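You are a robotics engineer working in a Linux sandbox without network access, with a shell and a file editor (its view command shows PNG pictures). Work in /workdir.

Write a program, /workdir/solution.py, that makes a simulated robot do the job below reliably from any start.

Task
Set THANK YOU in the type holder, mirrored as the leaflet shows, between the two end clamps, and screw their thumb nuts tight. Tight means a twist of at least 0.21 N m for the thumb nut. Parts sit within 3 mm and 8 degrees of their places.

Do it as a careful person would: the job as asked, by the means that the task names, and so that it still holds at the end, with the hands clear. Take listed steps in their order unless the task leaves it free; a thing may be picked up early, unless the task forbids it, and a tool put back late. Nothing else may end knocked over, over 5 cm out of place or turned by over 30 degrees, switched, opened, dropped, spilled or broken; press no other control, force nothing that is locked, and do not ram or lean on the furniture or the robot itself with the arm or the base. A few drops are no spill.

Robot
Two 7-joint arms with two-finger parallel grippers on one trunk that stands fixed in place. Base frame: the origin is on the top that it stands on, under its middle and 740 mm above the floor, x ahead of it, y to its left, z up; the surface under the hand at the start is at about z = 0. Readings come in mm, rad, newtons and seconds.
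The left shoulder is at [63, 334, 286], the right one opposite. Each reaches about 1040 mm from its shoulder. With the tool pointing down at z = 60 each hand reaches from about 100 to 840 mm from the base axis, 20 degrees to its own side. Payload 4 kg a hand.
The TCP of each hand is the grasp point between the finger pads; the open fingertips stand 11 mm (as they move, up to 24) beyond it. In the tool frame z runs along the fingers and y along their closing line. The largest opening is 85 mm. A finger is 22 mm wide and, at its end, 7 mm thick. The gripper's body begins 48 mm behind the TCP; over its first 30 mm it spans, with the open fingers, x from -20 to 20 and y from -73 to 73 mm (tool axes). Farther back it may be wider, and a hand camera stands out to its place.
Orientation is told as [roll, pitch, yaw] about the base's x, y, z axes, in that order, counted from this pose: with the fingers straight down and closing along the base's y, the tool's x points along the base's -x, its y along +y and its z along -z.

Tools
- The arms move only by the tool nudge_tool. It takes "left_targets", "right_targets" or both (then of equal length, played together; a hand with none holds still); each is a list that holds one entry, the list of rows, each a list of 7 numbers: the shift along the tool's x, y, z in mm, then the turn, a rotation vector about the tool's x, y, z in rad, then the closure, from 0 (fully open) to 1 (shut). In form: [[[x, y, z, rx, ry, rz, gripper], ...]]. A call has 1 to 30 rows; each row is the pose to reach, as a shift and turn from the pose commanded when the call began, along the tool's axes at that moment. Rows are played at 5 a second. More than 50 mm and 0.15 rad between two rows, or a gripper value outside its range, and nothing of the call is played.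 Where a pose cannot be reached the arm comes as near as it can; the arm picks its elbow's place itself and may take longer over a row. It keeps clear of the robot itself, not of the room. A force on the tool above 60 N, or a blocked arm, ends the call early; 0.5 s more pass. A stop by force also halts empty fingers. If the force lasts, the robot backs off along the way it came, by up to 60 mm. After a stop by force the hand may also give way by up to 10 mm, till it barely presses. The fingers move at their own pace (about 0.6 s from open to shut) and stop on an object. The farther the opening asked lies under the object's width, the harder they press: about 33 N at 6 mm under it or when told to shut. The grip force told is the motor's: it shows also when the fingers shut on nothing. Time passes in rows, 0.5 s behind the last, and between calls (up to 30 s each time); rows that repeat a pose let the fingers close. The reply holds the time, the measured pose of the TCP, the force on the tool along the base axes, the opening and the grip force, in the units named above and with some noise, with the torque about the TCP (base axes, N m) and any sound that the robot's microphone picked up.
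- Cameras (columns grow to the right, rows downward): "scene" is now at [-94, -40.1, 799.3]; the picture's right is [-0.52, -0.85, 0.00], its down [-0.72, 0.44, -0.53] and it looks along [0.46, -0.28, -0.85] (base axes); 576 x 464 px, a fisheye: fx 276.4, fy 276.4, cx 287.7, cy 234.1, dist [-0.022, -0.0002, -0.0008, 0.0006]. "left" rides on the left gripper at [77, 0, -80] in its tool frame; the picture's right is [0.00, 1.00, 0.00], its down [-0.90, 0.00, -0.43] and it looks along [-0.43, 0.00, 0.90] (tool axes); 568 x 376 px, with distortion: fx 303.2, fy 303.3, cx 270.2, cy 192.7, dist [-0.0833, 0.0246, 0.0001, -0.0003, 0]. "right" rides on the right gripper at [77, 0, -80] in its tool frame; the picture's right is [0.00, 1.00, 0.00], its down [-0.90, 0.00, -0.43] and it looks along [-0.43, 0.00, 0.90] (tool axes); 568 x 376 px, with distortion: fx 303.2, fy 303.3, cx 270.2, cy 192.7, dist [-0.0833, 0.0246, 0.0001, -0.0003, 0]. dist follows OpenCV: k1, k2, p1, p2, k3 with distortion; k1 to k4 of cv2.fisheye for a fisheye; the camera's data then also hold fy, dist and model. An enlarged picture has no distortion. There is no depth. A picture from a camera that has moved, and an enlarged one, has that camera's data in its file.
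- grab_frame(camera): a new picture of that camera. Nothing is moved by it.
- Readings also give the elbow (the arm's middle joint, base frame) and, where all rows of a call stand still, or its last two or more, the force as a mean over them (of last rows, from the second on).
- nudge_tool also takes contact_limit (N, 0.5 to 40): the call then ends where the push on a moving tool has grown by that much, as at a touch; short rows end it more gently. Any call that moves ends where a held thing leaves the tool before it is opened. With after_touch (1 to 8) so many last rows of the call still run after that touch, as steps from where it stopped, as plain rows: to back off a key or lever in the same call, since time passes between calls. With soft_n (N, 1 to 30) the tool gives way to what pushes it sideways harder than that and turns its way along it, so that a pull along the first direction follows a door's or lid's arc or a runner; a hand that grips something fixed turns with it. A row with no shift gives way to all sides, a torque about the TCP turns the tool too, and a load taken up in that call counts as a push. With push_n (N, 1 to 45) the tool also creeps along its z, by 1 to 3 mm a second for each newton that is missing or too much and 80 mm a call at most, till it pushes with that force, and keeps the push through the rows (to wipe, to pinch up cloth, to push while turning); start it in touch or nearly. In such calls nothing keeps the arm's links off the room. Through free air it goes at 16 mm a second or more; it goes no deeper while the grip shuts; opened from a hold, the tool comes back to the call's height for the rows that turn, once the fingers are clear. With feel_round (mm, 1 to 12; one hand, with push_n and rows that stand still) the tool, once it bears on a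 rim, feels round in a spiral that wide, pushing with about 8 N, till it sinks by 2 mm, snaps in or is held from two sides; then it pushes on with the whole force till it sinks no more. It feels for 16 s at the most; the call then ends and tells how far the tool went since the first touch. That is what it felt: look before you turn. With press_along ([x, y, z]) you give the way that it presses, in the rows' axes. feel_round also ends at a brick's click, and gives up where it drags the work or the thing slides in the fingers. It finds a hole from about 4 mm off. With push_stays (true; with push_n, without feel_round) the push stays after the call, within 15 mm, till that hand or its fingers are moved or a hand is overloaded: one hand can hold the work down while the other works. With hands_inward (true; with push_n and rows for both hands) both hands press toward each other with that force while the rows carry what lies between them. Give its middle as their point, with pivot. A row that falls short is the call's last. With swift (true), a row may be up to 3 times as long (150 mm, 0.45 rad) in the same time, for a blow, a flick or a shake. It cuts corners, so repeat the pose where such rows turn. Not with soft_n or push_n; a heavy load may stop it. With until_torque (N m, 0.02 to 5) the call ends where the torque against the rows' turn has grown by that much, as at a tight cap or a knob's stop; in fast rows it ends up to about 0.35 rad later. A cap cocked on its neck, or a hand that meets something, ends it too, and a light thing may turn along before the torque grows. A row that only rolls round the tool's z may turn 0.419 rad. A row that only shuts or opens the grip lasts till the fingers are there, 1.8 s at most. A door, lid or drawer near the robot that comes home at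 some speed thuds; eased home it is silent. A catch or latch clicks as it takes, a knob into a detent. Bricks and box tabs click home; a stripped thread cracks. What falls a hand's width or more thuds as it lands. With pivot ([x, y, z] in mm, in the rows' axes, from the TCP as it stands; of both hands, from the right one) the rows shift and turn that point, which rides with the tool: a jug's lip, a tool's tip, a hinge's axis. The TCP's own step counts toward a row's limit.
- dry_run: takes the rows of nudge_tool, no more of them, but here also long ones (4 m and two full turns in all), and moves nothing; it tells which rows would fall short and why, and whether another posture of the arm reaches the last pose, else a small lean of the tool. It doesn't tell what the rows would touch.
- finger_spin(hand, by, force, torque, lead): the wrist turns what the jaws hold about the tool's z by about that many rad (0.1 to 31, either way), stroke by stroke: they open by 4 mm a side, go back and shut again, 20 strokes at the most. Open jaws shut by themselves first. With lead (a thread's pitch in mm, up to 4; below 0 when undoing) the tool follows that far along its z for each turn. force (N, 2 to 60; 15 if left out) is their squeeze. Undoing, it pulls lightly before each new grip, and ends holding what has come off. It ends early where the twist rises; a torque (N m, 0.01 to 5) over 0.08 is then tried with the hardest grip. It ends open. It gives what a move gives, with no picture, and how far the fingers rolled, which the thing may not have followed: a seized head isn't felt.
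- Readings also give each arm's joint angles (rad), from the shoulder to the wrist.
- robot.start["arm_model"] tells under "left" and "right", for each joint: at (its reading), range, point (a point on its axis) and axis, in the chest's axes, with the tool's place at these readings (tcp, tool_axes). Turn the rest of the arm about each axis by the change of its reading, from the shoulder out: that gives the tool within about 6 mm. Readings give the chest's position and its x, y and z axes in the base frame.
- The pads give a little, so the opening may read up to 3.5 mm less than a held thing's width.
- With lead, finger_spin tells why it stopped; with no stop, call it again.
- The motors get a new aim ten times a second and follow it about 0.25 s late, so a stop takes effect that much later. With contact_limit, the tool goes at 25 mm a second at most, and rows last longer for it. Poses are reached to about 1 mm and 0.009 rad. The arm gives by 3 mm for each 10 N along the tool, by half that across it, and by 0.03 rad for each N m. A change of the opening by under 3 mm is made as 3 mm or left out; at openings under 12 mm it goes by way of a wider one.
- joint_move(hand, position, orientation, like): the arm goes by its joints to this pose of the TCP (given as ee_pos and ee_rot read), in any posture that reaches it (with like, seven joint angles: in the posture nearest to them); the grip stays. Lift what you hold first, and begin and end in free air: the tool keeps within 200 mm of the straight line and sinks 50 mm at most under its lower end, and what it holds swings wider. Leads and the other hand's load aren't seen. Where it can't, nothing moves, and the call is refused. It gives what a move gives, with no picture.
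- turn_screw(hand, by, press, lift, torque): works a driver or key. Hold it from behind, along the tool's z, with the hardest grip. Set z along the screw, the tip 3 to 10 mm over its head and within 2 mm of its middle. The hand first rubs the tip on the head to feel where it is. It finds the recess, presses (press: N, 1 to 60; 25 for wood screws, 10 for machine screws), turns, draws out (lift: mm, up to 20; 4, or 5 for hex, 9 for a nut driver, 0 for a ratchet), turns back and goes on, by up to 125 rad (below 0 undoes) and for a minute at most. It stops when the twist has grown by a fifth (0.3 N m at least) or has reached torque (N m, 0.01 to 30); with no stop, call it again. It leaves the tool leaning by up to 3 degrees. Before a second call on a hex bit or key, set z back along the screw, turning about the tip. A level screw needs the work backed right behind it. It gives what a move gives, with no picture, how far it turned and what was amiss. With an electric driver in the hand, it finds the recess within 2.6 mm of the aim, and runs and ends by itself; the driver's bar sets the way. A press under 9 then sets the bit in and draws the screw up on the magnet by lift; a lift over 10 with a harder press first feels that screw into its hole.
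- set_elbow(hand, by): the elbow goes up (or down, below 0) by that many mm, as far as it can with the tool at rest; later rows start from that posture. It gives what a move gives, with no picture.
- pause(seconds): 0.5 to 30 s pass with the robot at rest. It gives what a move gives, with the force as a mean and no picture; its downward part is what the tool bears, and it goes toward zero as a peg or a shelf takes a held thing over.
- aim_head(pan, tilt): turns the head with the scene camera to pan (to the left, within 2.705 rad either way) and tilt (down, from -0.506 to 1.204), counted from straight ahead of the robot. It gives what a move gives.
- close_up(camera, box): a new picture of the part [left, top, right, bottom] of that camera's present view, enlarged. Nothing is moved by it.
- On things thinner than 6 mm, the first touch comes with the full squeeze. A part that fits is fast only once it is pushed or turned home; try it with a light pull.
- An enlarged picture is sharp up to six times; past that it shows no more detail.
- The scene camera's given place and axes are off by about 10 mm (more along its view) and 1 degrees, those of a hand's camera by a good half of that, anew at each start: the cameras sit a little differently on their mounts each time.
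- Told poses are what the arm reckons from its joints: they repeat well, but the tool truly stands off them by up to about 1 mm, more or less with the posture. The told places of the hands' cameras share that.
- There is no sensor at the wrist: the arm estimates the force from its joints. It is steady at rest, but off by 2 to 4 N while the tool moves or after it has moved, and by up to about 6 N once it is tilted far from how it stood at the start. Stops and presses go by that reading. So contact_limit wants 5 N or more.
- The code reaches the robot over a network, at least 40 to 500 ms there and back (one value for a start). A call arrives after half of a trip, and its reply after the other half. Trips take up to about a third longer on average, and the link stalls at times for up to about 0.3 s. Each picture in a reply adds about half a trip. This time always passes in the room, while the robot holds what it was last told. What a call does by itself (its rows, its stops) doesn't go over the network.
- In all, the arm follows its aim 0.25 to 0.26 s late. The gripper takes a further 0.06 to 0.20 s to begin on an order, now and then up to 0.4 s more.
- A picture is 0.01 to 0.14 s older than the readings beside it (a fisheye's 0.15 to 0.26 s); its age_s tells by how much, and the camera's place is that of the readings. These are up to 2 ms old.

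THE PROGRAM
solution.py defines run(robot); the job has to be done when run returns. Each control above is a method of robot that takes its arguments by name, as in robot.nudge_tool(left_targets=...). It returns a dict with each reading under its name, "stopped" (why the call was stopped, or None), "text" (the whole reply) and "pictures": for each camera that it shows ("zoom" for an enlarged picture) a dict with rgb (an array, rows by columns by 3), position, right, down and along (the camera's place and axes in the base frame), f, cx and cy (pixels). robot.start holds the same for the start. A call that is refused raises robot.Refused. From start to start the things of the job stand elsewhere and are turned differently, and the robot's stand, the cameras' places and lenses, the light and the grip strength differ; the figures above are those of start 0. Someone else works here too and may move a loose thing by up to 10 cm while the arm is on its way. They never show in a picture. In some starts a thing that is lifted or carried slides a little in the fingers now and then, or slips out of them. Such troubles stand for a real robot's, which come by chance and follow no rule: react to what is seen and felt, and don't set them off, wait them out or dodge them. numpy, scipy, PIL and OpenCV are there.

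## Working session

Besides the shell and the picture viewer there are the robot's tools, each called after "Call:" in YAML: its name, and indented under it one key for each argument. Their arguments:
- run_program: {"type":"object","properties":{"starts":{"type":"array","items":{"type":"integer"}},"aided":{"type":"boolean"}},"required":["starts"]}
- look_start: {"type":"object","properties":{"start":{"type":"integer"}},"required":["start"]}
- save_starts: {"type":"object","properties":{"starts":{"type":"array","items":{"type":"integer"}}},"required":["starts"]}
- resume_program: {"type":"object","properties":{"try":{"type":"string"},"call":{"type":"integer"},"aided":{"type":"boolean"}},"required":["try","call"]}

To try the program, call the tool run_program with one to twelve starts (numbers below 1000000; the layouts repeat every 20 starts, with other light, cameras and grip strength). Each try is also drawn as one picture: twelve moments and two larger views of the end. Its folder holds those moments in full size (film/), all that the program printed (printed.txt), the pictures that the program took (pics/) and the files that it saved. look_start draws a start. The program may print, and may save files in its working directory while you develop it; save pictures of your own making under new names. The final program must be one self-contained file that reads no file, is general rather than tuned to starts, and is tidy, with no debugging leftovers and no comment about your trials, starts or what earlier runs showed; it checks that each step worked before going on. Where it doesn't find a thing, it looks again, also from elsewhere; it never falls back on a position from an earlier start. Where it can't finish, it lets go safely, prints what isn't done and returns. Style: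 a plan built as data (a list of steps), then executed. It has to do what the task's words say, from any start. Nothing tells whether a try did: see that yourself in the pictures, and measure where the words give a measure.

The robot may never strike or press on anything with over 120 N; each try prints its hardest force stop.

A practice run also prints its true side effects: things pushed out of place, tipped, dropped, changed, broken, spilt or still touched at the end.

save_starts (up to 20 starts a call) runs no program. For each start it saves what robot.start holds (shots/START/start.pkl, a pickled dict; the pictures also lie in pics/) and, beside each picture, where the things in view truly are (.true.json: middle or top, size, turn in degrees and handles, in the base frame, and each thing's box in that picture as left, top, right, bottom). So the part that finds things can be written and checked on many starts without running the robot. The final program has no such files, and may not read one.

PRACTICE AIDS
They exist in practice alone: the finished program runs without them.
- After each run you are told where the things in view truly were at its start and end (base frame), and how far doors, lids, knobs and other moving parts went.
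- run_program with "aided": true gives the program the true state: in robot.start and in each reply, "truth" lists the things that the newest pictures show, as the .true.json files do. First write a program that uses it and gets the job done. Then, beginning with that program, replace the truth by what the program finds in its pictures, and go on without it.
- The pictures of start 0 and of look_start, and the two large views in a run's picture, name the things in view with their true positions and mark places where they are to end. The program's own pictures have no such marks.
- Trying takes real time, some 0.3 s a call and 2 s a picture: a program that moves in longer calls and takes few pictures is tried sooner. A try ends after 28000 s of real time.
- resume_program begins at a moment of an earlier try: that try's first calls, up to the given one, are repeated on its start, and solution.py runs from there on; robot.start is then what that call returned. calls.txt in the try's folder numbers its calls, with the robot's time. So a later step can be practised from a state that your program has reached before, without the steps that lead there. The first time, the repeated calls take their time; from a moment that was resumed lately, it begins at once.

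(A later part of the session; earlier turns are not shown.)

```bash
cd /workdir && sed -n 420,500p src/e_job.py && cat src/c_arm.py && sed -n 50,80p src/d_room.py
```

```text
            self.search(step.kind, needed)
        plan = room.plan(step)
        if plan is None:
            room.relax()
            self.examine(step.kind, room.parts(step.kind)[0].middle)
            raise Setback(f"there is no way to take the {step.kind}")
        hold, goal, final = plan
        arm = hold.arm
        arm.opening = hold.width + PLAY
        self.travel(arm, above(hold.pose(hold.part.place)))
        if self.inspect(hold):
            self.pick_up(hold)
            self.travel(arm, above(hold.pose(goal)))
            if final:
                getattr(self, step.action)(step, goal)
                self.verify(arm, step, goal)
            else:
                self.lay_down(goal)

    def recover(self):
        """Gets the hands empty and up."""
        hold = self.hold
        if hold and hold.arm.width < 6:
            self.room.lose(hold.arm.hand)
            self.let_go()
        for arm in self.arms:
            self.lift(arm)
        if self.hold:
            spots = sorted(self.room.spots(hold), key=lambda spot: travel(hold.arm.pose, hold.pose(spot)))
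            for spot in itertools.islice((spot for spot in spots if self.room.fits(hold, spot)), 1):
                self.travel(hold.arm, above(hold.pose(spot)))
                self.lay_down(spot)
        else:
            self.unfold()

    def carry_out(self, step):
        for _ in range(ATTEMPTS):
            try:
                self.recover()
                if not self.hold:
                    self.attempt(step)
            except (Setback, self.robot.Refused) as setback:
                print(f"Setback: {setback}.")
            if step in self.room.placed:
                print(f"Done: {step}.")
                return
        raise Impasse(f"all attempts to {step} have failed")

    def execute(self, plan):
        """Carries out the steps, looks the work over, and does again what has come undone."""
        for _ in range(3):
            for step in plan:
                if step not in self.room.placed:
                    self.carry_out(step)
            try:
                return self.confirm(plan, itertools.islice(self.views_of(self.room.holder[:3, 3], [150, 220]), 4))
            except Setback as setback:
                print(f"Setback: {setback}.")

    def finish(self):
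        for _ in range(3):
            with suppress(Setback):
                self.recover()
        for arm in self.room.arms:
            if arm.pose[2] < HIGH - 50:
                with suppress(Setback):
                    self.rest(arm, (pose for pose in self.room.rests(arm) if pose[2] >= HIGH))


def run(robot):
    job = Job(robot)
    try:
        job.survey()
        job.execute(PLAN)
    except (Setback, Impasse, robot.Refused) as reason:
        print(f"Giving up: {reason}.")
    if job.room.holder is not None:
        job.finish()
    for step in PLAN:
        if step not in job.room.placed:
            print(f"Not done: {step}.")
# ---------------------------------------------------------------------------------- the arms

TOOL_AXES = np.diag([-1.0, 1, -1, 1])
FULL_OPENING, WRIST, LINK, CAMERA = 85, 309.0, 48.0, (-77, 0, 80)
ROWS, STRIDE, TURN = 20, 45.0, 0.14
CARRY, HIGH = 92.0, 330.0  # heights of the TCP that clear the parts, and the leaflet
POST = [rod((0, 0, -40), (0, 0, 10), 42), rod((0, 0, 0), (0, 0, 70), 34), Solid(frame(-19, 0, 103), (91, 25, 9)),
        rod((-5, 0, 100), (-150, 0, 760), 22)]


def tip_depth(opening):
    """How far the fingertips stand beyond the TCP."""
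    return 24 - 13 * (opening / FULL_OPENING) ** 3


@cache
def hand_balls(opening):
    """Balls (x, y, z, radius) that fill the hand, in its frame."""
    tip, half = -tip_depth(opening), opening / 2
    side = [(x, half + 3.5, tip + 3.5, 3.5) for x in (-7.5, 0, 7.5)]
    side += [(x, half + 6, tip + z, 6) for x in (-5, 5) for z in (13, 24)]
    side += [(0, half + 12, tip + 42, 15), (0, 53, 63, 20), (0, 22, 63, 20), (-50, 22, 160, 28)]
    middle = [(0, 0, z, 46) for z in (115, 165, 215, 265)] + [(32, 0, 110, 30), (-50, 0, 110, 28), (-85, 0, 95, 26)]
    return np.array(side + [(x, -y, z, radius) for x, y, z, radius in side] + middle, float)


def place_balls(poses, balls):
    """The balls of a hand at each of the poses."""
    frames = frame(*np.reshape(poses, (-1, 5)).T)
    centres = balls[:, :3] @ frames[:, :3, :3].transpose(0, 2, 1) + frames[:, None, :3, 3]
    return np.concatenate([centres, np.broadcast_to(balls[:, 3:], centres.shape[:2] + (1,))], -1)


def subdivide(poses, stride):
    """Poses along the straight lines through the given ones, without the first."""
    path = []
    for a, b in itertools.pairwise(poses):
        count = int(max(norm((b - a)[:3]) / stride, norm((b - a)[3:]) / TURN)) + 1
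        path += [a + (b - a) * k / count for k in range(1, count + 1)]


def travel(*poses):
    """The time that the way through the poses takes."""
    return sum(np.hypot(norm((b - a)[:3]) / 225, norm((b - a)[3:]) / 0.7) for a, b in itertools.pairwise(poses))


def above(pose, height=None):
    """The pose drawn back along the fingers till the TCP is at that height, or clear of the parts."""
    height = height or max(CARRY, pose[2] + 40)
    return pose_like(frame(*pose) @ frame(z=(height - pose[2]) / np.cos(pose[4])), pose)


def pose_like(matrix, near):
    """The pose of a frame, with the count of turns in its yaw as in another pose."""
    pose = pose_of(matrix)
    pose[3] = near[3] + wrap(pose[3] - near[3])
    return pose


class Arm:
    def __init__(self, robot, name):
        self.robot, self.name = robot, name
        start = robot.start
        model, chest = start["arm_model"][name], rigid(start["chest position"], np.array(start["chest axes"]).T)
        self.points, self.axes = apply(chest, model["point"]), np.array(model["axis"]) @ chest[:3, :3].T
        self.zero, self.limits = np.array(model["at"]), np.array(model["range"])
        self.limits[[1, 5], 0] = 0  # neither the upper arm nor the wrist is to bend backward
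        self.home = chest @ rigid(model["tcp"], np.array(model["tool_axes"]).T) @ TOOL_AXES
        self.senses = np.sign([self.axes[0, 2], self.axes[6] @ self.home[:3, 2]])
        self.shoulder = np.r_[self.points[0, :2], self.points[1, 2]]
        self.column = rod((*self.shoulder[:2], 0), self.shoulder, 50)
        self.mount, self.holder = np.eye(4), None
        self.opening = FULL_OPENING
        self.read(start)

    # Its geometry

    def polar(self, pose):
        """The wrist's bearing and radius from the shoulder, the TCP's height, the roll and the pitch.

        The roll is about how far the last joint stands from its middle.
        """
        x, y = pose[:2] + WRIST * np.sin(pose[4]) * np.array([np.cos(pose[3]), np.sin(pose[3])]) - self.shoulder[:2]
        return np.array([np.arctan2(y, x), np.hypot(x, y), pose[2], pose[3] - np.arctan2(y, x) - pi, pose[4]])

    def poses(self, polars):
        bearing, radius, z, roll, pitch = np.transpose(polars)
        yaw, lean = bearing + pi + roll, WRIST * np.sin(pitch)
        return np.stack([self.shoulder[0] + radius * np.cos(bearing) - lean * np.cos(yaw),
                         self.shoulder[1] + radius * np.sin(bearing) - lean * np.sin(yaw), z, yaw, pitch], -1)

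    def arcs(self, polars):
        """Poses a row apart on the arcs through polar poses, without the first."""
        path = []
        for a, b in itertools.pairwise(polars):
            steps = np.diff(self.poses(np.linspace(a, b, 9)), axis=0) * 8
            count = int(max(norm(steps[:, :3], axis=1).max() / STRIDE, norm(steps[:, 3:], axis=1).max() / TURN)) + 1
            path.append(self.poses(np.linspace(a, b, count + 1)[1:]))
        return np.vstack(path)

    def unwound(self, matrix, roll=0.0):
        """The pose of a frame, with the count of turns that leaves the roll near the given one."""
        return pose_like(matrix, (0, 0, 0, self.polar(pose_of(matrix))[0] + pi + roll))

    def strain(self, pose):
        """0 well inside the arm's range, and 1 at its end."""
        _, radius, z, roll, pitch = self.polar(pose)
        span = np.hypot(radius, z + WRIST * np.cos(pitch) - self.shoulder[2])
        return max(0, (310 - span) / 45, (span - 680) / 40, (abs(roll) - 2.6) / 0.38)

    def forward(self, joints):
        """The hand's frame, and a point and the axis of each joint."""
        moved, points, axes = np.eye(4), [], []
        for point, axis, angle in zip(self.points, self.axes, joints - self.zero):
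            points.append(apply(moved, point))
            axes.append(moved[:3, :3] @ axis)
            turn = cv2.Rodrigues(axis * angle)[0]
            moved = moved @ rigid(point - turn @ point, turn)
        return moved @ self.home, np.array(points), np.array(axes)

    def toward(self, joints, target, elbow_free=False):
        """The joints after their least move toward a frame, and balls that fill the links."""
        hand, points, axes = self.forward(joints)
        error = np.r_[(target - hand)[:3, 3] / 1000, cv2.Rodrigues(target[:3, :3] @ hand[:3, :3].T)[0].ravel()]
        jacobian = np.r_[np.cross(axes, hand[:3, 3] - points).T / 1000, axes.T] * [1, 1, elbow_free, 1, 1, 1, 1]
        change = jacobian.T @ np.linalg.solve(jacobian @ jacobian.T + 1e-5 * np.eye(6), error)
        centres = np.r_[np.linspace(points[1], points[3], 7)[1:], np.linspace(points[3], points[5], 6)[1:]]
        return joints + change / max(1, 2 * norm(change)), np.c_[centres, np.full(len(centres), LINK)]

    def posture(self, pose):
        """The joints for a pose with the elbow at its highest."""
        bearing, _, _, roll, _ = self.polar(pose)
        joints = np.array([self.senses[0] * bearing, 0.6, 0, 1.7, 0, 0.85, self.senses[1] * roll])
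        for _ in range(8):
            joints, _ = self.toward(joints, frame(*pose))
        return joints

    def swivel(self, joints):
        """How far the elbow is turned from its highest place, round the line from shoulder to wrist."""
        shoulder, elbow, wrist = self.forward(joints)[1][[1, 3, 5]]
        normal = np.cross(elbow - shoulder, wrist - shoulder)
        return np.arcsin(min(1, abs(normal[2]) / norm(normal) * norm(wrist - shoulder) / norm((wrist - shoulder)[:2])))

    def spare(self, joints):
        return np.minimum(joints - self.limits[:, 0], self.limits[:, 1] - joints)

    def follow(self, joints, path, elbow_free=False):
        """For each pose of a path, the joints, and balls that fill the links."""
        postures, links = [], []
        for target in frame(*path.T):
            for _ in range(2):
                joints, balls = self.toward(joints, target, elbow_free)
            postures.append(joints)
            links.append(balls)
        return np.array(postures), np.array(links)

    def solids(self, pose=None):
        """What the arm fills now, or would fill at a pose."""
        hand, points, _ = self.forward(self.joints if pose is None else self.posture(pose))
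        return [rod(points[1], points[3], LINK), rod(points[3], points[5], LINK),
                *(Solid(hand @ frame(*ball[:3]), (0, 0, 0), ball[3]) for ball in hand_balls(round(self.width)))]

    # Its controls

    def read(self, reply, aim=None):
        """Takes in a reply.  Rows count from the commanded frame, which is kept track of as aim."""
        self.joints = np.array(reply[f"{self.name}_joint angles"])
        self.width = reply[f"{self.name}_width"]
        self.hand = rigid(reply[f"{self.name}_ee_pos"],
                          Rotation.from_euler("xyz", reply[f"{self.name}_ee_rot"]).as_matrix())
        error = np.full(6, np.inf) if aim is None else untwist(inv(aim) @ self.hand)
        if norm(error[:3]) > 3 or norm(error[3:]) > 0.03:
            self.aim, self.sureness = self.hand, 1
        else:
            self.sureness = min(self.sureness + 1, 6)
            self.aim = aim @ twist(error / self.sureness)
        self.pose = self.unwound(self.aim, self.senses[1] * self.joints[6])

    def rows(self, poses):
        origin = inv(self.aim @ TOOL_AXES)
        return [[*map(float, untwist(origin @ frame(*pose) @ TOOL_AXES)), float(1 - self.opening / FULL_OPENING)]
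                for pose in poses]

    def nudge(self, rows, aim=None, **options):
        """Plays the rows.  Returns why they were not played to their end, or None."""
        reply = self.robot.nudge_tool(**{f"{self.name}_targets": [rows]}, **options)
        hindrance = reply["stopped"] or ("out of reach" if "out of reach" in reply["text"] else None)
        self.read(reply, None if hindrance else aim)
        return hindrance

    def stay(self, count=1, **options):
        return self.nudge([[0, 0, 0, 0, 0, 0, float(1 - self.opening / FULL_OPENING)]] * count,
                          None if options else self.aim, **options)

    def play(self, path, **options):
        return self.nudge(self.rows(path), frame(*path[-1]), **options)

    def move(self, *poses, stride=STRIDE, **options):
        """Goes through the poses on straight lines.  Returns why it ended early, or None."""
        path = subdivide([self.pose, *poses], stride)
        for stretch in np.array_split(path, (len(path) - 1) // ROWS + 1):
            hindrance = self.play(stretch, **options)
            if hindrance:
                return hindrance
        return None

    def go(self, *poses):
        hindrance = self.move(*poses)
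        if hindrance:
            raise Setback(f"the {self.name} arm did not get through: {hindrance}")

    def feel(self, *poses):
        """Goes slowly.  Returns whether it got there without being stopped by a touch."""
        return not self.move(*poses, stride=4, contact_limit=14)

    def set_opening(self, opening):
        self.opening = opening
        self.stay()

    def would_pass(self, path):
        reply = self.robot.dry_run(**{f"{self.name}_targets": [self.rows(path)]})
        return "fall short" not in reply["text"]

    def raise_elbow(self):
        self.read(self.robot.set_elbow(hand=self.name, by=300), self.aim)

    def unfold(self, pose):
        """Goes by its joints into the plain posture for an upright pose."""
        with suppress(self.robot.Refused):
            self.read(self.robot.joint_move(hand=self.name, position=pose[:3].tolist(),
                                            orientation=[0, 0, float(wrap(pose[3]))], like=self.posture(pose).tolist()))

    def spin(self, force, torque):
        """Turns what is between the fingers down its thread.  Returns whether it came tight."""
        reply = self.robot.finger_spin(hand=self.name, by=31, lead=THREAD_LEAD, force=force, torque=torque)
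        self.read(reply)
        return "torque asked" in (reply["stopped"] or "")

    def look(self):
        return View(self.robot.grab_frame(camera=self.name)["pictures"][self.name], self.mount)


    arm, pick, put = hold.arm, hold.pose(hold.part.place), hold.pose(goal)
    awkwardness = 8 * max(abs(pick[4]), abs(put[4])) + 3 * max(arm.strain(pick), arm.strain(put)) ** 2
    return travel(arm.pose, above(pick), above(put)) + awkwardness + hold.part.seen_from / 300


def paths(arm, start, end):
    """Paths between two poses: the plain arc, then detours, the shortest first."""
    start, end = arm.polar(start), arm.polar(end)
    yield arm.arcs([start, end])
    dice = np.random.default_rng(0)

    def raised(polar, height):
        return np.r_[polar[:2], max(polar[2], height), polar[3:]]

    def astray(share):
        polar = dice.normal(start + (end - start) * share, (0.2, 90, 0, 1, 0.15))
        return np.r_[polar[:2], dice.uniform(CARRY, HIGH + 30), polar[3:]]

    detours = [[np.r_[start[:3], end[3:]]], [np.r_[end[:3], start[3:]]], [raised(end, start[2])],
               [raised(start, end[2])], [raised(start, HIGH), raised(end, HIGH)]]
    detours += [[np.r_[polar[0], radius, 135, roll, 0] for polar in (start, end)]
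                for radius in (225, 245) for roll in (start[3], end[3], -2, -1, 0, 1, 2)]
    detours += [[astray(0.5)] for _ in range(100)] + [[astray(0.15), astray(0.85)] for _ in range(400)]
    yield from sorted((arm.arcs([start, *vias, end]) for vias in detours
                       if all(arm.strain(via) < 1 for via in arm.poses(vias))), key=len)


class Room:
    """What is known of the table, and the ways that the arms can take over it."""

    def __init__(self, arms):
```

```bash
cd /workdir && cat src/z_debug.py && cat tmp/t_job.py | head -120 && cat brief.sh lg.sh && ls runs 2>/dev/null | tail -30; ls
```

```text
# ================================================================ debug wrapper (not part of the final file)
import time as _time, pickle as _pickle, traceback as _tb
np.set_printoptions(suppress=True, linewidth=220, precision=2)
_T0 = _time.time(); _run = run; _S = {'n': 0, 't': 0, 'pics': []}
import builtins as _b
_F = []
def _out(*a):
    if not _F: _F.append(open('log.txt', 'w'))
    _b.print(*a, file=_F[0], flush=True)
def _log(*a): _out(f"[{_S['n']} t{_S['t']:.0f} r{_time.time()-_T0:.0f}]", *a)
def print(*a):
    _out(*a)
    if not str(a[0]).startswith(('Done', 'Not done', 'Setback: test')): _b.print(_S['n'], str(a[0])[:100])
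_LIMIT = 2500; _NOSPIN = False; _DROP = 0
class _Abort(BaseException): pass
class _Spy:
    def __init__(s, r): s._r = r; s.start = r.start; s.Refused = r.Refused
    def __getattr__(s, name):
        f = getattr(s._r, name)
        def g(**k):
            if _S['t'] > _LIMIT or _S.get('stop'): raise _Abort()
            t = _time.time(); r = f(**k); _S['n'] += 1; _S['t'] = r.get('t', _S['t']); dt = round(_time.time() - t, 1)
            h = k.get('hand') or ('left' if 'left_targets' in k else 'right')
            if name in ('grab_frame', 'close_up'):
                _S['pics'].append((_S['n'], list(r['pictures'].values())[0], k['camera'], r.get('truth')))
            elif name == 'dry_run':
                if 'fall short' in r['text']: _log('dry', r['text'])
            elif f'{h}_ee_pos' in r:
                rows = k.get(f'{h}_targets', [[]])[0]
                extra = [l for l in r['text'].split('\n') if not l.startswith(('t:', 'left_', 'right_', 'chest', 'head pan', 'left joints allow', 'right joints allow'))]
                _log(name[:5], h[0], len(rows), {a: b for a, b in k.items() if a not in ('hand', 'like', 'position', 'orientation') and 'targets' not in a} or '', r[f'{h}_ee_pos'], r[f'{h}_ee_rot'], 'F', r[f'{h}_force'], 'w', r[f'{h}_width'], 'q', np.array(r[f'{h}_joint angles']), dt, extra or '')
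                if 'left the tool' in r['text']:
                    _b.print(_S['n'], 'SLIP', h, r[f'{h}_ee_pos'])
            return r
        return g
def _wrap(owner, name, show):
    f = getattr(owner, name) if not isinstance(owner, dict) else owner[name]
    def g(*a, **k):
        t = _time.process_time(); r = f(*a, **k)
        try:
            m = show(r, *a, **k)
            if m is not None: _log(name, m, f'cpu {_time.process_time()-t:.1f}')
        except Exception: _tb.print_exc()
        return r
    if isinstance(owner, dict): owner[name] = g
    else: setattr(owner, name, g)
def _p(m): return pose_of(m)[:4]
_wrap(globals(), 'fit', lambda r, view, edges, guess, spread, *a: f"share {r[1]:.2f} n {len(r[2])} d {untwist(inv(guess) @ r[0])*[1,1,1,57.3,57.3,57.3]} at {_p(r[0])}")
_wrap(globals(), 'calibrate', lambda r, *a: f"mount {untwist(r[0])*[1,1,1,57.3,57.3,57.3]} holder {_p(r[1])*[1,1,1,57.3]} err {r[2]:.2f}")
_wrap(globals(), 'find_leaflet', lambda r, v, h: f"{_p(inv(h) @ r[0])} {r[1]:.2f}")
_wrap(globals(), 'find_wall', lambda r, v, h: f"{_p(inv(h) @ r[0])} {r[1]:.2f}")
_seen = set()
def _notice(r, room, view, base, screens=None):
    new = [p for p in room.loose if id(p) not in _seen]; _seen.update(map(id, new)); _keep.extend(new)
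    return ' '.join(f"{p.kind}{np.round(_p(p.place)[[0,1,3]]*[1,1,57.3]).astype(int).tolist()}" for p in new) + ' | ' + ' '.join(sorted(p.kind for p in room.loose)) + f' unseen {room.unseen.sum()}'
_keep = []
_wrap(Room, 'notice', _notice)
_wrap(Room, 'plan', lambda r, room, step: f"{step}: " + (f"{r[0].arm.name} {'final' if r[2] else 'RELOC'} pick {r[0].pose(r[0].part.place)} put {r[0].pose(r[1])}" if r else 'NONE'))
_wrap(Job, 'lower', lambda r, job, goal, *o: f"{o} -> {r:.1f}" + (f" part {untwist(inv(goal) @ job.hold.arm.hand @ inv(job.hold.grip))*[1,1,1,57.3,57.3,57.3]}"))
_wrap(Job, '__init__', lambda r, job, robot: _S.update(job=job))
_wrap(globals(), 'locate', lambda r, views, kind, point, *a: f"{kind} {len(views)} views seed {point} -> {r[0].middle} z-axis {r[0].place[:3,2]} x-axis {r[0].place[:3,0]} filled {r[1]:.2f} truth {_near(r[0].middle)}")
_wrap(globals(), 'blobs', lambda r, *a: f"{len(r)} {np.round(r[:5,:2]).tolist()}")
def _near(p):
    T = _S['pics'][-1][3]; T = T['things'] if isinstance(T, dict) else T
    if not T: return None
    t = min(T, key=lambda t: norm(np.array(t['centre']) - p)); return t['name'], t['centre'], t['yaw'], t.get('tilt')
_search = Job.search
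def _search2(job, kind, count):
    _log('SEARCH', kind, count)
    return _search(job, kind, count)
Job.search = _search2
_examine = Job.examine
def _examine2(job, kind, point):
    _log('EXAMINE', kind, point); _S['exams'] = _S.get('exams', 0) + 1
    if _S['exams'] > 16: raise _Abort()
    return _examine(job, kind, point)
Job.examine = _examine2
if _NOSPIN:
    _sighting = Job.sighting
    Arm.spin = lambda arm, *a: True
    Job.sighting = lambda job, view, kind, goal: _sighting(job, view, kind, goal @ frame(z=7.5 * (kind == 'nut')))
if _DROP:
    PLAN = PLAN[:5] + PLAN[-2:]
    _follow = Job.follow
    def _follow2(job, arm, path):
        if 'dice' not in _S: _S['dice'] = np.random.default_rng(int(abs(job.robot.start['left_ee_pos'][0]) * 10)); _S['dropped'] = set()
        key = len(job.room.placed)
        if job.hold and job.hold.arm is arm and key not in _S['dropped'] and len(path) > 2:
            _S['dropped'].add(key)
            if _S['dice'].random() < _DROP:
                k = int(_S['dice'].integers(max(2, len(path) // 2), len(path) + 1)); c = max(0, k - 5)
                if c: _follow(job, arm, path[:c])
                rows = arm.rows(path[c:k])
                for row in rows[-3:]: row[6] = 0.4
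                arm.nudge(rows); arm.set_opening(0)
                _b.print(_S['n'], 'TESTDROP', job.hold.part.kind, apply(inv(job.room.holder), arm.pose[:3]).round()); _log('TESTDROP')
                raise Setback('test')
        return _follow(job, arm, path)
    Job.follow = _follow2
def run(robot):
    try: _run(_Spy(robot))
    except _Abort: _log('ABORTED')
    except Exception: _tb.print_exc()
    finally:
        j = _S.get('job'); _pickle.dump((_S['pics'], {**{a.name: (a.mount, a.holder) for a in j.arms}, 'scene': (j.scene_mount, j.room.holder)}), open('pics.pkl', 'wb')); _log('end'); _b.print('end', _S['n'], _S['t'])
"""kinematic dry run of the whole Job logic with true perception"""
import sys; sys.path.insert(0,'/workdir/tmp')
from t_plan import *
T=[0]; LOG=[]
def _set(arm):
    arm.hand=arm.aim=frame(*arm.pose); arm.pose=arm.unwound(arm.aim,arm.senses[1]*arm.joints[6])
def play(arm,path,**o):
    for F in frame(*np.array(path).T):
        for _ in range(3): arm.joints,_=arm.toward(arm.joints,F,True)
    T[0]+=len(path)/5+.8; arm.pose=np.array(path[-1]); _set(arm)
    g=min(clearance(np.c_[np.array([s.place[:3,3] for s in a.solids()]),[s.radius for s in a.solids()]],b.solids()) for a,b in (arm.both,arm.both[::-1]))
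    if g<5: print('   ARMS CLOSE',round(g))
def would_pass(arm,path): return arm.spare(arm.follow(arm.joints,np.array(path),True)[0]).min()>0
def raise_elbow(arm):
    q=arm.posture(arm.pose); T[0]+=1.5
    if arm.spare(q).min()>0: arm.joints=q
def unfold(arm,pose): arm.pose=pose; arm.joints=arm.posture(pose); _set(arm); T[0]+=17
def set_opening(arm,o):
    arm.opening=o; arm.width=o if o else arm.job.want; T[0]+=1.5
Arm.play,Arm.would_pass,Arm.raise_elbow,Arm.unfold,Arm.set_opening=play,would_pass,raise_elbow,unfold,set_opening
Arm.spin=lambda arm,*a: True
class V: picture=1
Arm.look=lambda arm: V
class J(Job):
    def inspect(s,hold): s.want=hold.width; return True
    def check_hold(s): pass
    def check_stand(s,l): pass
    def take_in(s,*a): pass
    def hang(s,step,goal,depth=2.5): s.lower(goal,(0,0)); s.let_go()
    def verify(s,arm,step,goal): s.lift(arm); s.room.placed[step]=Part(step.kind,goal)
    def examine(s,*a): print("   examine")
    def search(s,kind,n): pass
def go(s,seed):
    arms,room=setup(s); T[0]=0; t0=time.time()
    if seed: shuffle(room,seed*100+s)
    j=J.__new__(J); j.arms=arms; j.room=room; j.hold=None; j.robot=type("R",(),{"Refused":KeyError})
    for a in arms: a.both=arms; a.job=j
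    sol.fit=lambda *a:(None,1,None); sol.trace=lambda *a:None; sol.calibrate=lambda *a:(np.eye(4),room.holder,0); sol.View=lambda *a:V
    print('START',s,'rests',[len(list(room.rests(a))) for a in arms])
    try:
        j.get_ready() if hasattr(j,'get_ready') else [(a.pose[2]<HIGH and a.move(above(a.pose,HIGH)), a.joints[1]<0 and a.unfold(next(p for p in room.rests(a) if p[2]>=330))) for a in arms]
        next(j.views_of(room.holder[:3,3],[HIGH]))
        n={a:len(j.calibrate_hand(a)) for a in sorted(arms,key=lambda a:apart(a.hand,room.holder))}
    except Setback as e: print('survey',e); return
    room.arms=[a for a in arms if n[a]]
    for step in PLAN:
        try: room.parts(step.kind) and j.carry_out(step)
        except Impasse: print("FAILED",step,[pose_of(p.place) for p in room.parts(step.kind)]); break
    j.finish()
    print('  views',[n[a] for a in arms],'t',round(T[0]),'cpu',round(time.time()-t0),'end z',[round(a.pose[2]) for a in arms]); sys.stdout.flush()
sol.print=lambda *a: None if a[0].startswith('Done') else print('   ',*a)
if __name__=='__main__':
    for s in sys.argv[2:]: go(int(s),int(sys.argv[1]))
#!/bin/sh
# brief.sh RUNDIR : setbacks etc.
f=$1/log.txt; [ -f $f ] || f=$1/printed.txt
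grep -E "Setback|SEARCH|EXAMINE|locate|TESTDROP|Giving|RELOC|dry |stopped|NONE|Traceback|Error|ABORT|joint|feel_round|Not done|Nothing|left out" $f | grep -v "torque asked" | cut -c1-${2:-170} | uniq
#!/bin/sh
# lg.sh RUN FROM TO [WIDTH]
awk -v a=$2 -v b=$3 '/^\[/{n=substr($1,2)+0} {if(n>=a&&n<=b)print}' /workdir/runs/$1/log.txt | sed -E 's/ q \[[^]]*\]//; s/ cpu [0-9.]+//; s/ t[0-9]+ r[0-9]+\]/]/; s/ +/ /g' | cut -c1-${4:-170}
020_start48
020_start49
020_start50
020_start51
021_start50
022_start60
022_start61
022_start62
022_start63
022_start64
022_start65
022_start66
022_start67
022_start68
022_start69
022_start70
022_start71
023_start80
023_start81
023_start83
023_start86
023_start88
023_start90
023_start92
023_start93
023_start94
023_start96
023_start97
023_start98
024_start97
brief.sh
build.sh
dbg.py
ed.py
explib.py
lg.sh
mont.py
pics
pv.py
runs
shots
sol.py
solution.py
src
start0
tmp
vis.py
```

```bash
cd /workdir && ./brief.sh runs/023_start94 200 | head -30; echo; ./brief.sh runs/023_start90 200 | head -40; echo; ./brief.sh runs/023_start96 200 | head; sed -n 1,60p tmp/t_tip.py
```

```text
[209 t317 r660] EXAMINE O [ 249.57 -143.35   13.99]
[295 t599 r1182] nudge r 2  [351.3, 149.0, 92.4] [0.004, 0.002, -2.335] F [1.4, -2.8, -0.9] w 0.0 q [ 0.93  0.81 -0.18  1.37  0.16  0.98 -0.33] 1.6 ['stopped in row 2 (right hand): the held thing left
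Setback: the right arm did not get through: stopped in row 2 (right hand): the held thing left the tool; the commanded pose is now the measured one.
[296 t601 r1184] SEARCH nut 1
[303 t612 r1201] plan screw the nut at x 100, y 0: left RELOC pick [387.54 117.95  29.3    1.57   0.3 ] put [272.15 -19.37  28.99   1.51   0.3 ] cpu 2.4
[307 t623 r1212] nudge l 17 {'contact_limit': 14} [391.6, 130.8, 70.7] [-0.028, 0.3, 1.536] F [0.5, -0.6, -1.6] w 38.9 q [-0.08  0.6  -0.54  2.17  0.06  0.32  1.19] 2.8 ['the left upper arm leant on s
Setback: the fingers did not get hold of the nut.
[309 t625 r1213] SEARCH nut 1
[312 t627 r1221] plan screw the nut at x 100, y 0: left RELOC pick [382.88 108.88  28.82   0.    -0.2 ] put [267.45  56.49  28.54   0.46  -0.2 ] cpu 2.3
[315 t635 r1231] plan screw the nut at x 100, y 0: left RELOC pick [374.01 105.93  27.6    0.79  -0.7 ] put [156.63 -62.83  24.42   0.46   0.87] cpu 2.3
[324 t654 r1249] nudge l 9  [270.8, -49.8, 92.8] [-0.007, 0.426, 0.543] F [-0.5, -0.7, 0.0] w 0.0 q [ 0.19  0.9  -0.97  1.81  0.39  0.79  1.37] 3.2 ['the left upper arm leant on something, up to 35 N'
Setback: the left arm was stopped on its way: stopped in row 9 (left hand): the held thing left the tool; the commanded pose is now the measured one.
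[325 t655 r1251] SEARCH nut 1
Giving up: a nut is not to be found.
Not done: screw the nut at x 100, y 0.

[227 t337 r711] plan set the Y at x 24, y -28: right RELOC pick [ 790.08 -335.72   38.59    3.61    0.2 ] put [ 691.12 -365.56   38.62    3.61    0.2 ] cpu 0.6
[276 t407 r877] nudge r 2  [593.4, -478.0, 92.1] [0.0, -0.002, 3.121] F [-0.4, 1.7, -0.4] w 0.0 q [-0.31  0.79 -0.07  1.4   0.06  0.96  0.21] 3.0 ['stopped in row 2 (right hand): the held thing left t
Setback: the right arm did not get through: stopped in row 2 (right hand): the held thing left the tool; the commanded pose is now the measured one.
[277 t408 r878] SEARCH nut 2
[287 t410 r908] EXAMINE nut [ 808.23 -619.93   13.37]
[343 t529 r1111] dry right hand would fall short: row 11 (row 11: the arm would meet the other arm; short by 14.0 mm and 0.0 rad; no clear posture reaches the last pose from here; it does with the too
[345 t530 r1113] dry right hand would fall short: row 11 (row 11: the arm would meet the other arm; short by 14.0 mm and 0.0 rad; no clear posture reaches the last pose from here; it does with the too
[467 t1045 r1706] plan screw the nut at x 100, y 0: right RELOC pick [ 804.21 -612.39   28.81    5.5    -0.4 ] put [ 602.98 -443.41   29.09    5.7    -0.4 ] cpu 1.6
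[471 t1053 r1714] EXAMINE nut [ 810.69 -618.86    6.37]
[471 t1053 r1714] SEARCH nut 1
[478 t1053 r1733] EXAMINE nut [ 818.84 -626.27   13.36]
[540 t1186 r1880] plan screw the nut at x 100, y 0: right RELOC pick [ 801.9  -621.35   28.8     3.14    0.4 ] put [ 602.43 -452.55   29.09    3.61    0.4 ] cpu 1.8
[543 t1192 r1885] EXAMINE nut [ 811.05 -621.33    6.37]
[543 t1192 r1885] SEARCH nut 1
[550 t1192 r1905] EXAMINE nut [ 810.35 -622.05   13.37]
[671 t1443 r2246] plan screw the nut at x 100, y 0: right RELOC pick [ 802.71 -610.9    28.77    5.5    -0.5 ] put [ 643.57 -399.74   29.08    5.7    -0.5 ] cpu 1.6
[674 t1449 r2255] EXAMINE nut [ 810.69 -618.86    6.37]
[674 t1449 r2255] SEARCH nut 1
[681 t1449 r2275] EXAMINE nut [ 808.23 -619.93   13.37]
[703 t1500 r2344] dry left hand would fall short: row 18 (row 18: the arm would meet the robot's body; short by 7.0 mm and 0.052 rad; another posture of the arm reaches the last pose)
[705 t1506 r2345] dry left hand would fall short: row 18 (row 18: the arm would meet the robot's body; short by 7.0 mm and 0.052 rad; another posture of the arm reaches the last pose)
[768 t1658 r2576] plan screw the nut at x 100, y 0: right RELOC pick [ 799.87 -606.66   28.49    5.5    -0.6 ] put [ 641.9  -398.64   28.79    5.7    -0.6 ] cpu 1.0
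[771 t1662 r2582] EXAMINE nut [ 809.28 -616.03    6.37]
[771 t1662 r2582] SEARCH nut 1
[778 t1662 r2601] EXAMINE nut [ 801.86 -617.82   13.37]
[798 t1710 r2661] plan screw the nut at x 100, y 0: right RELOC pick [ 804.56 -612.75   28.81    2.36    0.4 ] put [ 602.98 -443.41   29.09    2.56    0.4 ] cpu 0.9
[803 t1718 r2672] EXAMINE nut [ 811.05 -619.21    6.37]
[803 t1718 r2672] SEARCH nut 1
[810 t1718 r2691] EXAMINE nut [ 808.23 -619.93   13.37]
[825 t1758 r2737] dry right hand would fall short: row 19, 20 (row 19: the arm would meet the other arm; short by 37.0 mm and 0.087 rad; no clear posture reaches the last pose from here; it does with 
[827 t1759 r2739] dry right hand would fall short: row 19, 20 (row 19: the arm would meet the other arm; short by 34.0 mm and 0.087 rad; no clear posture reaches the last pose from here; it does with 
[881 t1857 r2891] plan screw the nut at x 100, y 0: right RELOC pick [ 798.72 -620.29   28.77    3.14    0.5 ] put [ 600.54 -453.5    29.06    3.61    0.5 ] cpu 0.9
[884 t1862 r2897] EXAMINE nut [ 809.99 -620.27    6.37]
[884 t1862 r2897] SEARCH nut 1
[891 t1862 r2914] EXAMINE nut [ 810.35 -622.05   13.37]
[994 t2072 r3191] plan screw the nut at x 100, y 0: right RELOC pick [ 806.13 -616.43   31.28    5.5    -0.3 ] put [ 604.83 -444.62   31.57    5.7    -0.3 ] cpu 1.0
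[997 t2078 r3198] plan screw the nut at x 100, y 0: right RELOC pick [ 805.83 -614.72   26.78    5.5    -0.8 ] put [ 652.23 -418.7    26.35    4.65    0.77] cpu 1.3
Setback: the fingers did not get hold of the nut.
[1006 t2095 r3221] SEARCH nut 1
[1019 t2111 r3260] EXAMINE nut [ 812.47 -619.92   13.37]

[70 t112 r325] plan hang the clamp at x 100, y 0: right RELOC pick [-50.48 147.59  23.07   2.67  -0.1 ] put [-28.13 126.13  23.12   3.6   -0.1 ] cpu 1.4
[78 t126 r346] nudge r 7  [-42.9, 145.7, 91.9] [0.0, -0.101, 2.646] F [-1.4, -2.0, -0.7] w 0.0 q [ 1.75  0.63  0.03  1.74 -0.15  0.71 -2.11] 1.0 ['stopped in row 1 (right hand): the held thing left th
Setback: the right arm was stopped on its way: stopped in row 1 (right hand): the held thing left the tool; the commanded pose is now the measured one.
[79 t127 r347] SEARCH clamp 1
[82 t129 r355] plan hang the clamp at x 100, y 0: right RELOC pick [-49.78 127.09  23.07   2.67  -0.1 ] put [ 406.34 -301.     24.      2.56   -0.1 ] cpu 1.4
[107 t176 r434] plan set the K at x -49, y 28: right RELOC pick [ 242.89 -475.45   38.51    3.14   -0.2 ] put [ 402.97 -306.55   38.94    3.6    -0.2 ] cpu 0.8
[149 t238 r537] plan set the A at x -0, y 28: right RELOC pick [ 306.78 -377.55   38.35    3.14   -0.1 ] put [ 400.95 -307.56   38.6     3.6    -0.1 ] cpu 0.9
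[242 t371 r801] SEARCH O 1
[249 t371 r831] EXAMINE O [269.7  321.45  14.3 ]
[264 t412 r877] plan set the O at x -0, y -28: left RELOC pick [-61.76 -71.1   37.93   2.04  -0.2 ] put [ -20.88 -140.67   38.35    2.56   -0.2 ] cpu 0.7
"""whole Job logic, kinematic: one tipped part somewhere on its way"""
import sys; sys.path.insert(0,'/workdir/tmp')
from t_job import *
g=np.random.default_rng(int(sys.argv[1])); OUT=[]
_plan=Room.plan
def plan(room,step):
    r=_plan(room,step)
    OUT.append('NONE' if r is None else f'{r[0].arm.name[0]}:{r[0].part.kind}:{r[0].pose(r[0].part.place)[4]:.1f}>{r[0].pose(r[1])[4]:.1f}'+'F'*r[2]); return r
Room.plan=plan
sol.print=lambda *a: None if a[0].startswith('Done') else OUT.append('['+a[0][9:45]+']')
for s in map(int,sys.argv[2:]):
  for trial in range(3):
    arms,room=setup(s); OUT.clear(); T[0]=0
    j=J.__new__(J); j.arms=arms; j.room=room; j.hold=None; j.robot=type("R",(),{"Refused":KeyError})
    for a in arms:
        a.both=arms; a.job=j; a.pose=np.r_[a.pose[:2],330,a.polar(a.pose)[0]+pi,0]; a.joints=a.posture(a.pose); _ = __import__('t_job')._set(a)
    step=PLAN[g.choice([2,3,12,12,12])]
    old=room.parts(step.kind)
    if not old: continue
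    room.loose=[p for p in room.loose if p.kind!=step.kind]
    while True:
        xy=old[0].place[:2,3]+(room.holder[:2,3]-old[0].place[:2,3])*g.uniform(0,1)+g.normal(0,40,2)
        R=[(pi/2,0,0),(0,pi/2,0),(pi,0,0),(pi,0,0)][g.integers(4)]
        p=Part(step.kind,frame(*xy,0,g.uniform(0,7))@twist((0,0,0,*R)),stray=True); p.place=p.lowered(0)
        if clearance(np.c_[p.corners(),np.zeros(len(p.corners()))],room.neighbours(p.place)+room.obstacles)>0: break
    room.loose.append(p); t0=time.time(); first=f'{step.kind} {np.round(apply(inv(room.holder),p.middle))} tilt {p.tilt:.1f}'
    try: j.carry_out(step); r='ok'
    except Impasse: r='FAILED'
    print(s,r,first,*OUT[:14],f't {T[0]:.0f} cpu {time.time()-t0:.0f}',flush=True)
```

```bash
cd /workdir && sed -n 40,50p src/d_room.py; grep -n "def \|^class \|^[A-Z_]* =" src/b_vision.py
```

```text
    def fingers(self):
        return hand_balls(round(self.width + PLAY))

    def balls(self):
        corners = Part(self.part.kind, inv(self.grip)).corners()
        return np.vstack([self.fingers(), np.c_[corners, np.zeros(len(corners))]])


def effort(hold, goal):
    """A rough measure in seconds, by which plain, near and well seen holds come first."""
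    arm, pick, put = hold.arm, hold.pose(hold.part.place), hold.pose(goal)
4:HOLDER_FIT = ([15, 15, 8, 0.02, 0.02, 0.03], (15, 5, 2))
5:STANDING_FIT = ([3, 3, 0.1, 0.002, 0.002, 0.1], (3, 1.5, 1.2))
6:HELD_FIT = ([2, 2, 1, 0.01, 0.05, 0.02], (3, 1.5, 1.2))
9:class View:
12:    def __init__(self, picture, mount):
20:    def eye(self):
24:    def tints(self):
33:    def pixels(self, points):
46:    def sample(self, picture, points, outside):
50:    def colours(self, points):
54:    def footprint(self, base):
61:def seen_height(view, edges, place):
67:def trace(view, edges, place, reach):
91:def misfit(traced, camera, place):
99:def solve(misfits, start, spread, noise):
103:    def residuals(scaled):
111:def fit(view, edges, guess, spread, reaches, turn=0.0):
119:    def place(values):
130:def log_ratio(rgb, above, below):
134:def glare(rgb):
138:def brassiness(rgb):
143:def evidence(view, material, known=()):
160:def cover(view, picture, skin, places):
169:def agreement(view, part):
175:def blobs(view, base, material, known):
184:def fill(views, pictures, shape, point, level, sides, tilting):
209:def locate(views, kind, point, known, level):
229:FAMILIES = {
238:def templates(family):
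243:    def draw(polygons, yaw):
265:def match(view, base, family):
302:def is_borne_out(view, part):
309:def find_holder(view):
328:def best_outline(view, base, mark, outside, inside, xs, ys, yaws):
340:def table_likeness(view, holder):
347:def find_leaflet(view, holder):
351:    def border(inset):
360:def find_wall(view, holder):
369:FREE_ON_TABLE = [30, 30, 0.05, 0.001, 0.001, 0.05]
372:def calibrate(views, traces, holder, mount_spread, holder_spread):
374:    def misfits(values):
```

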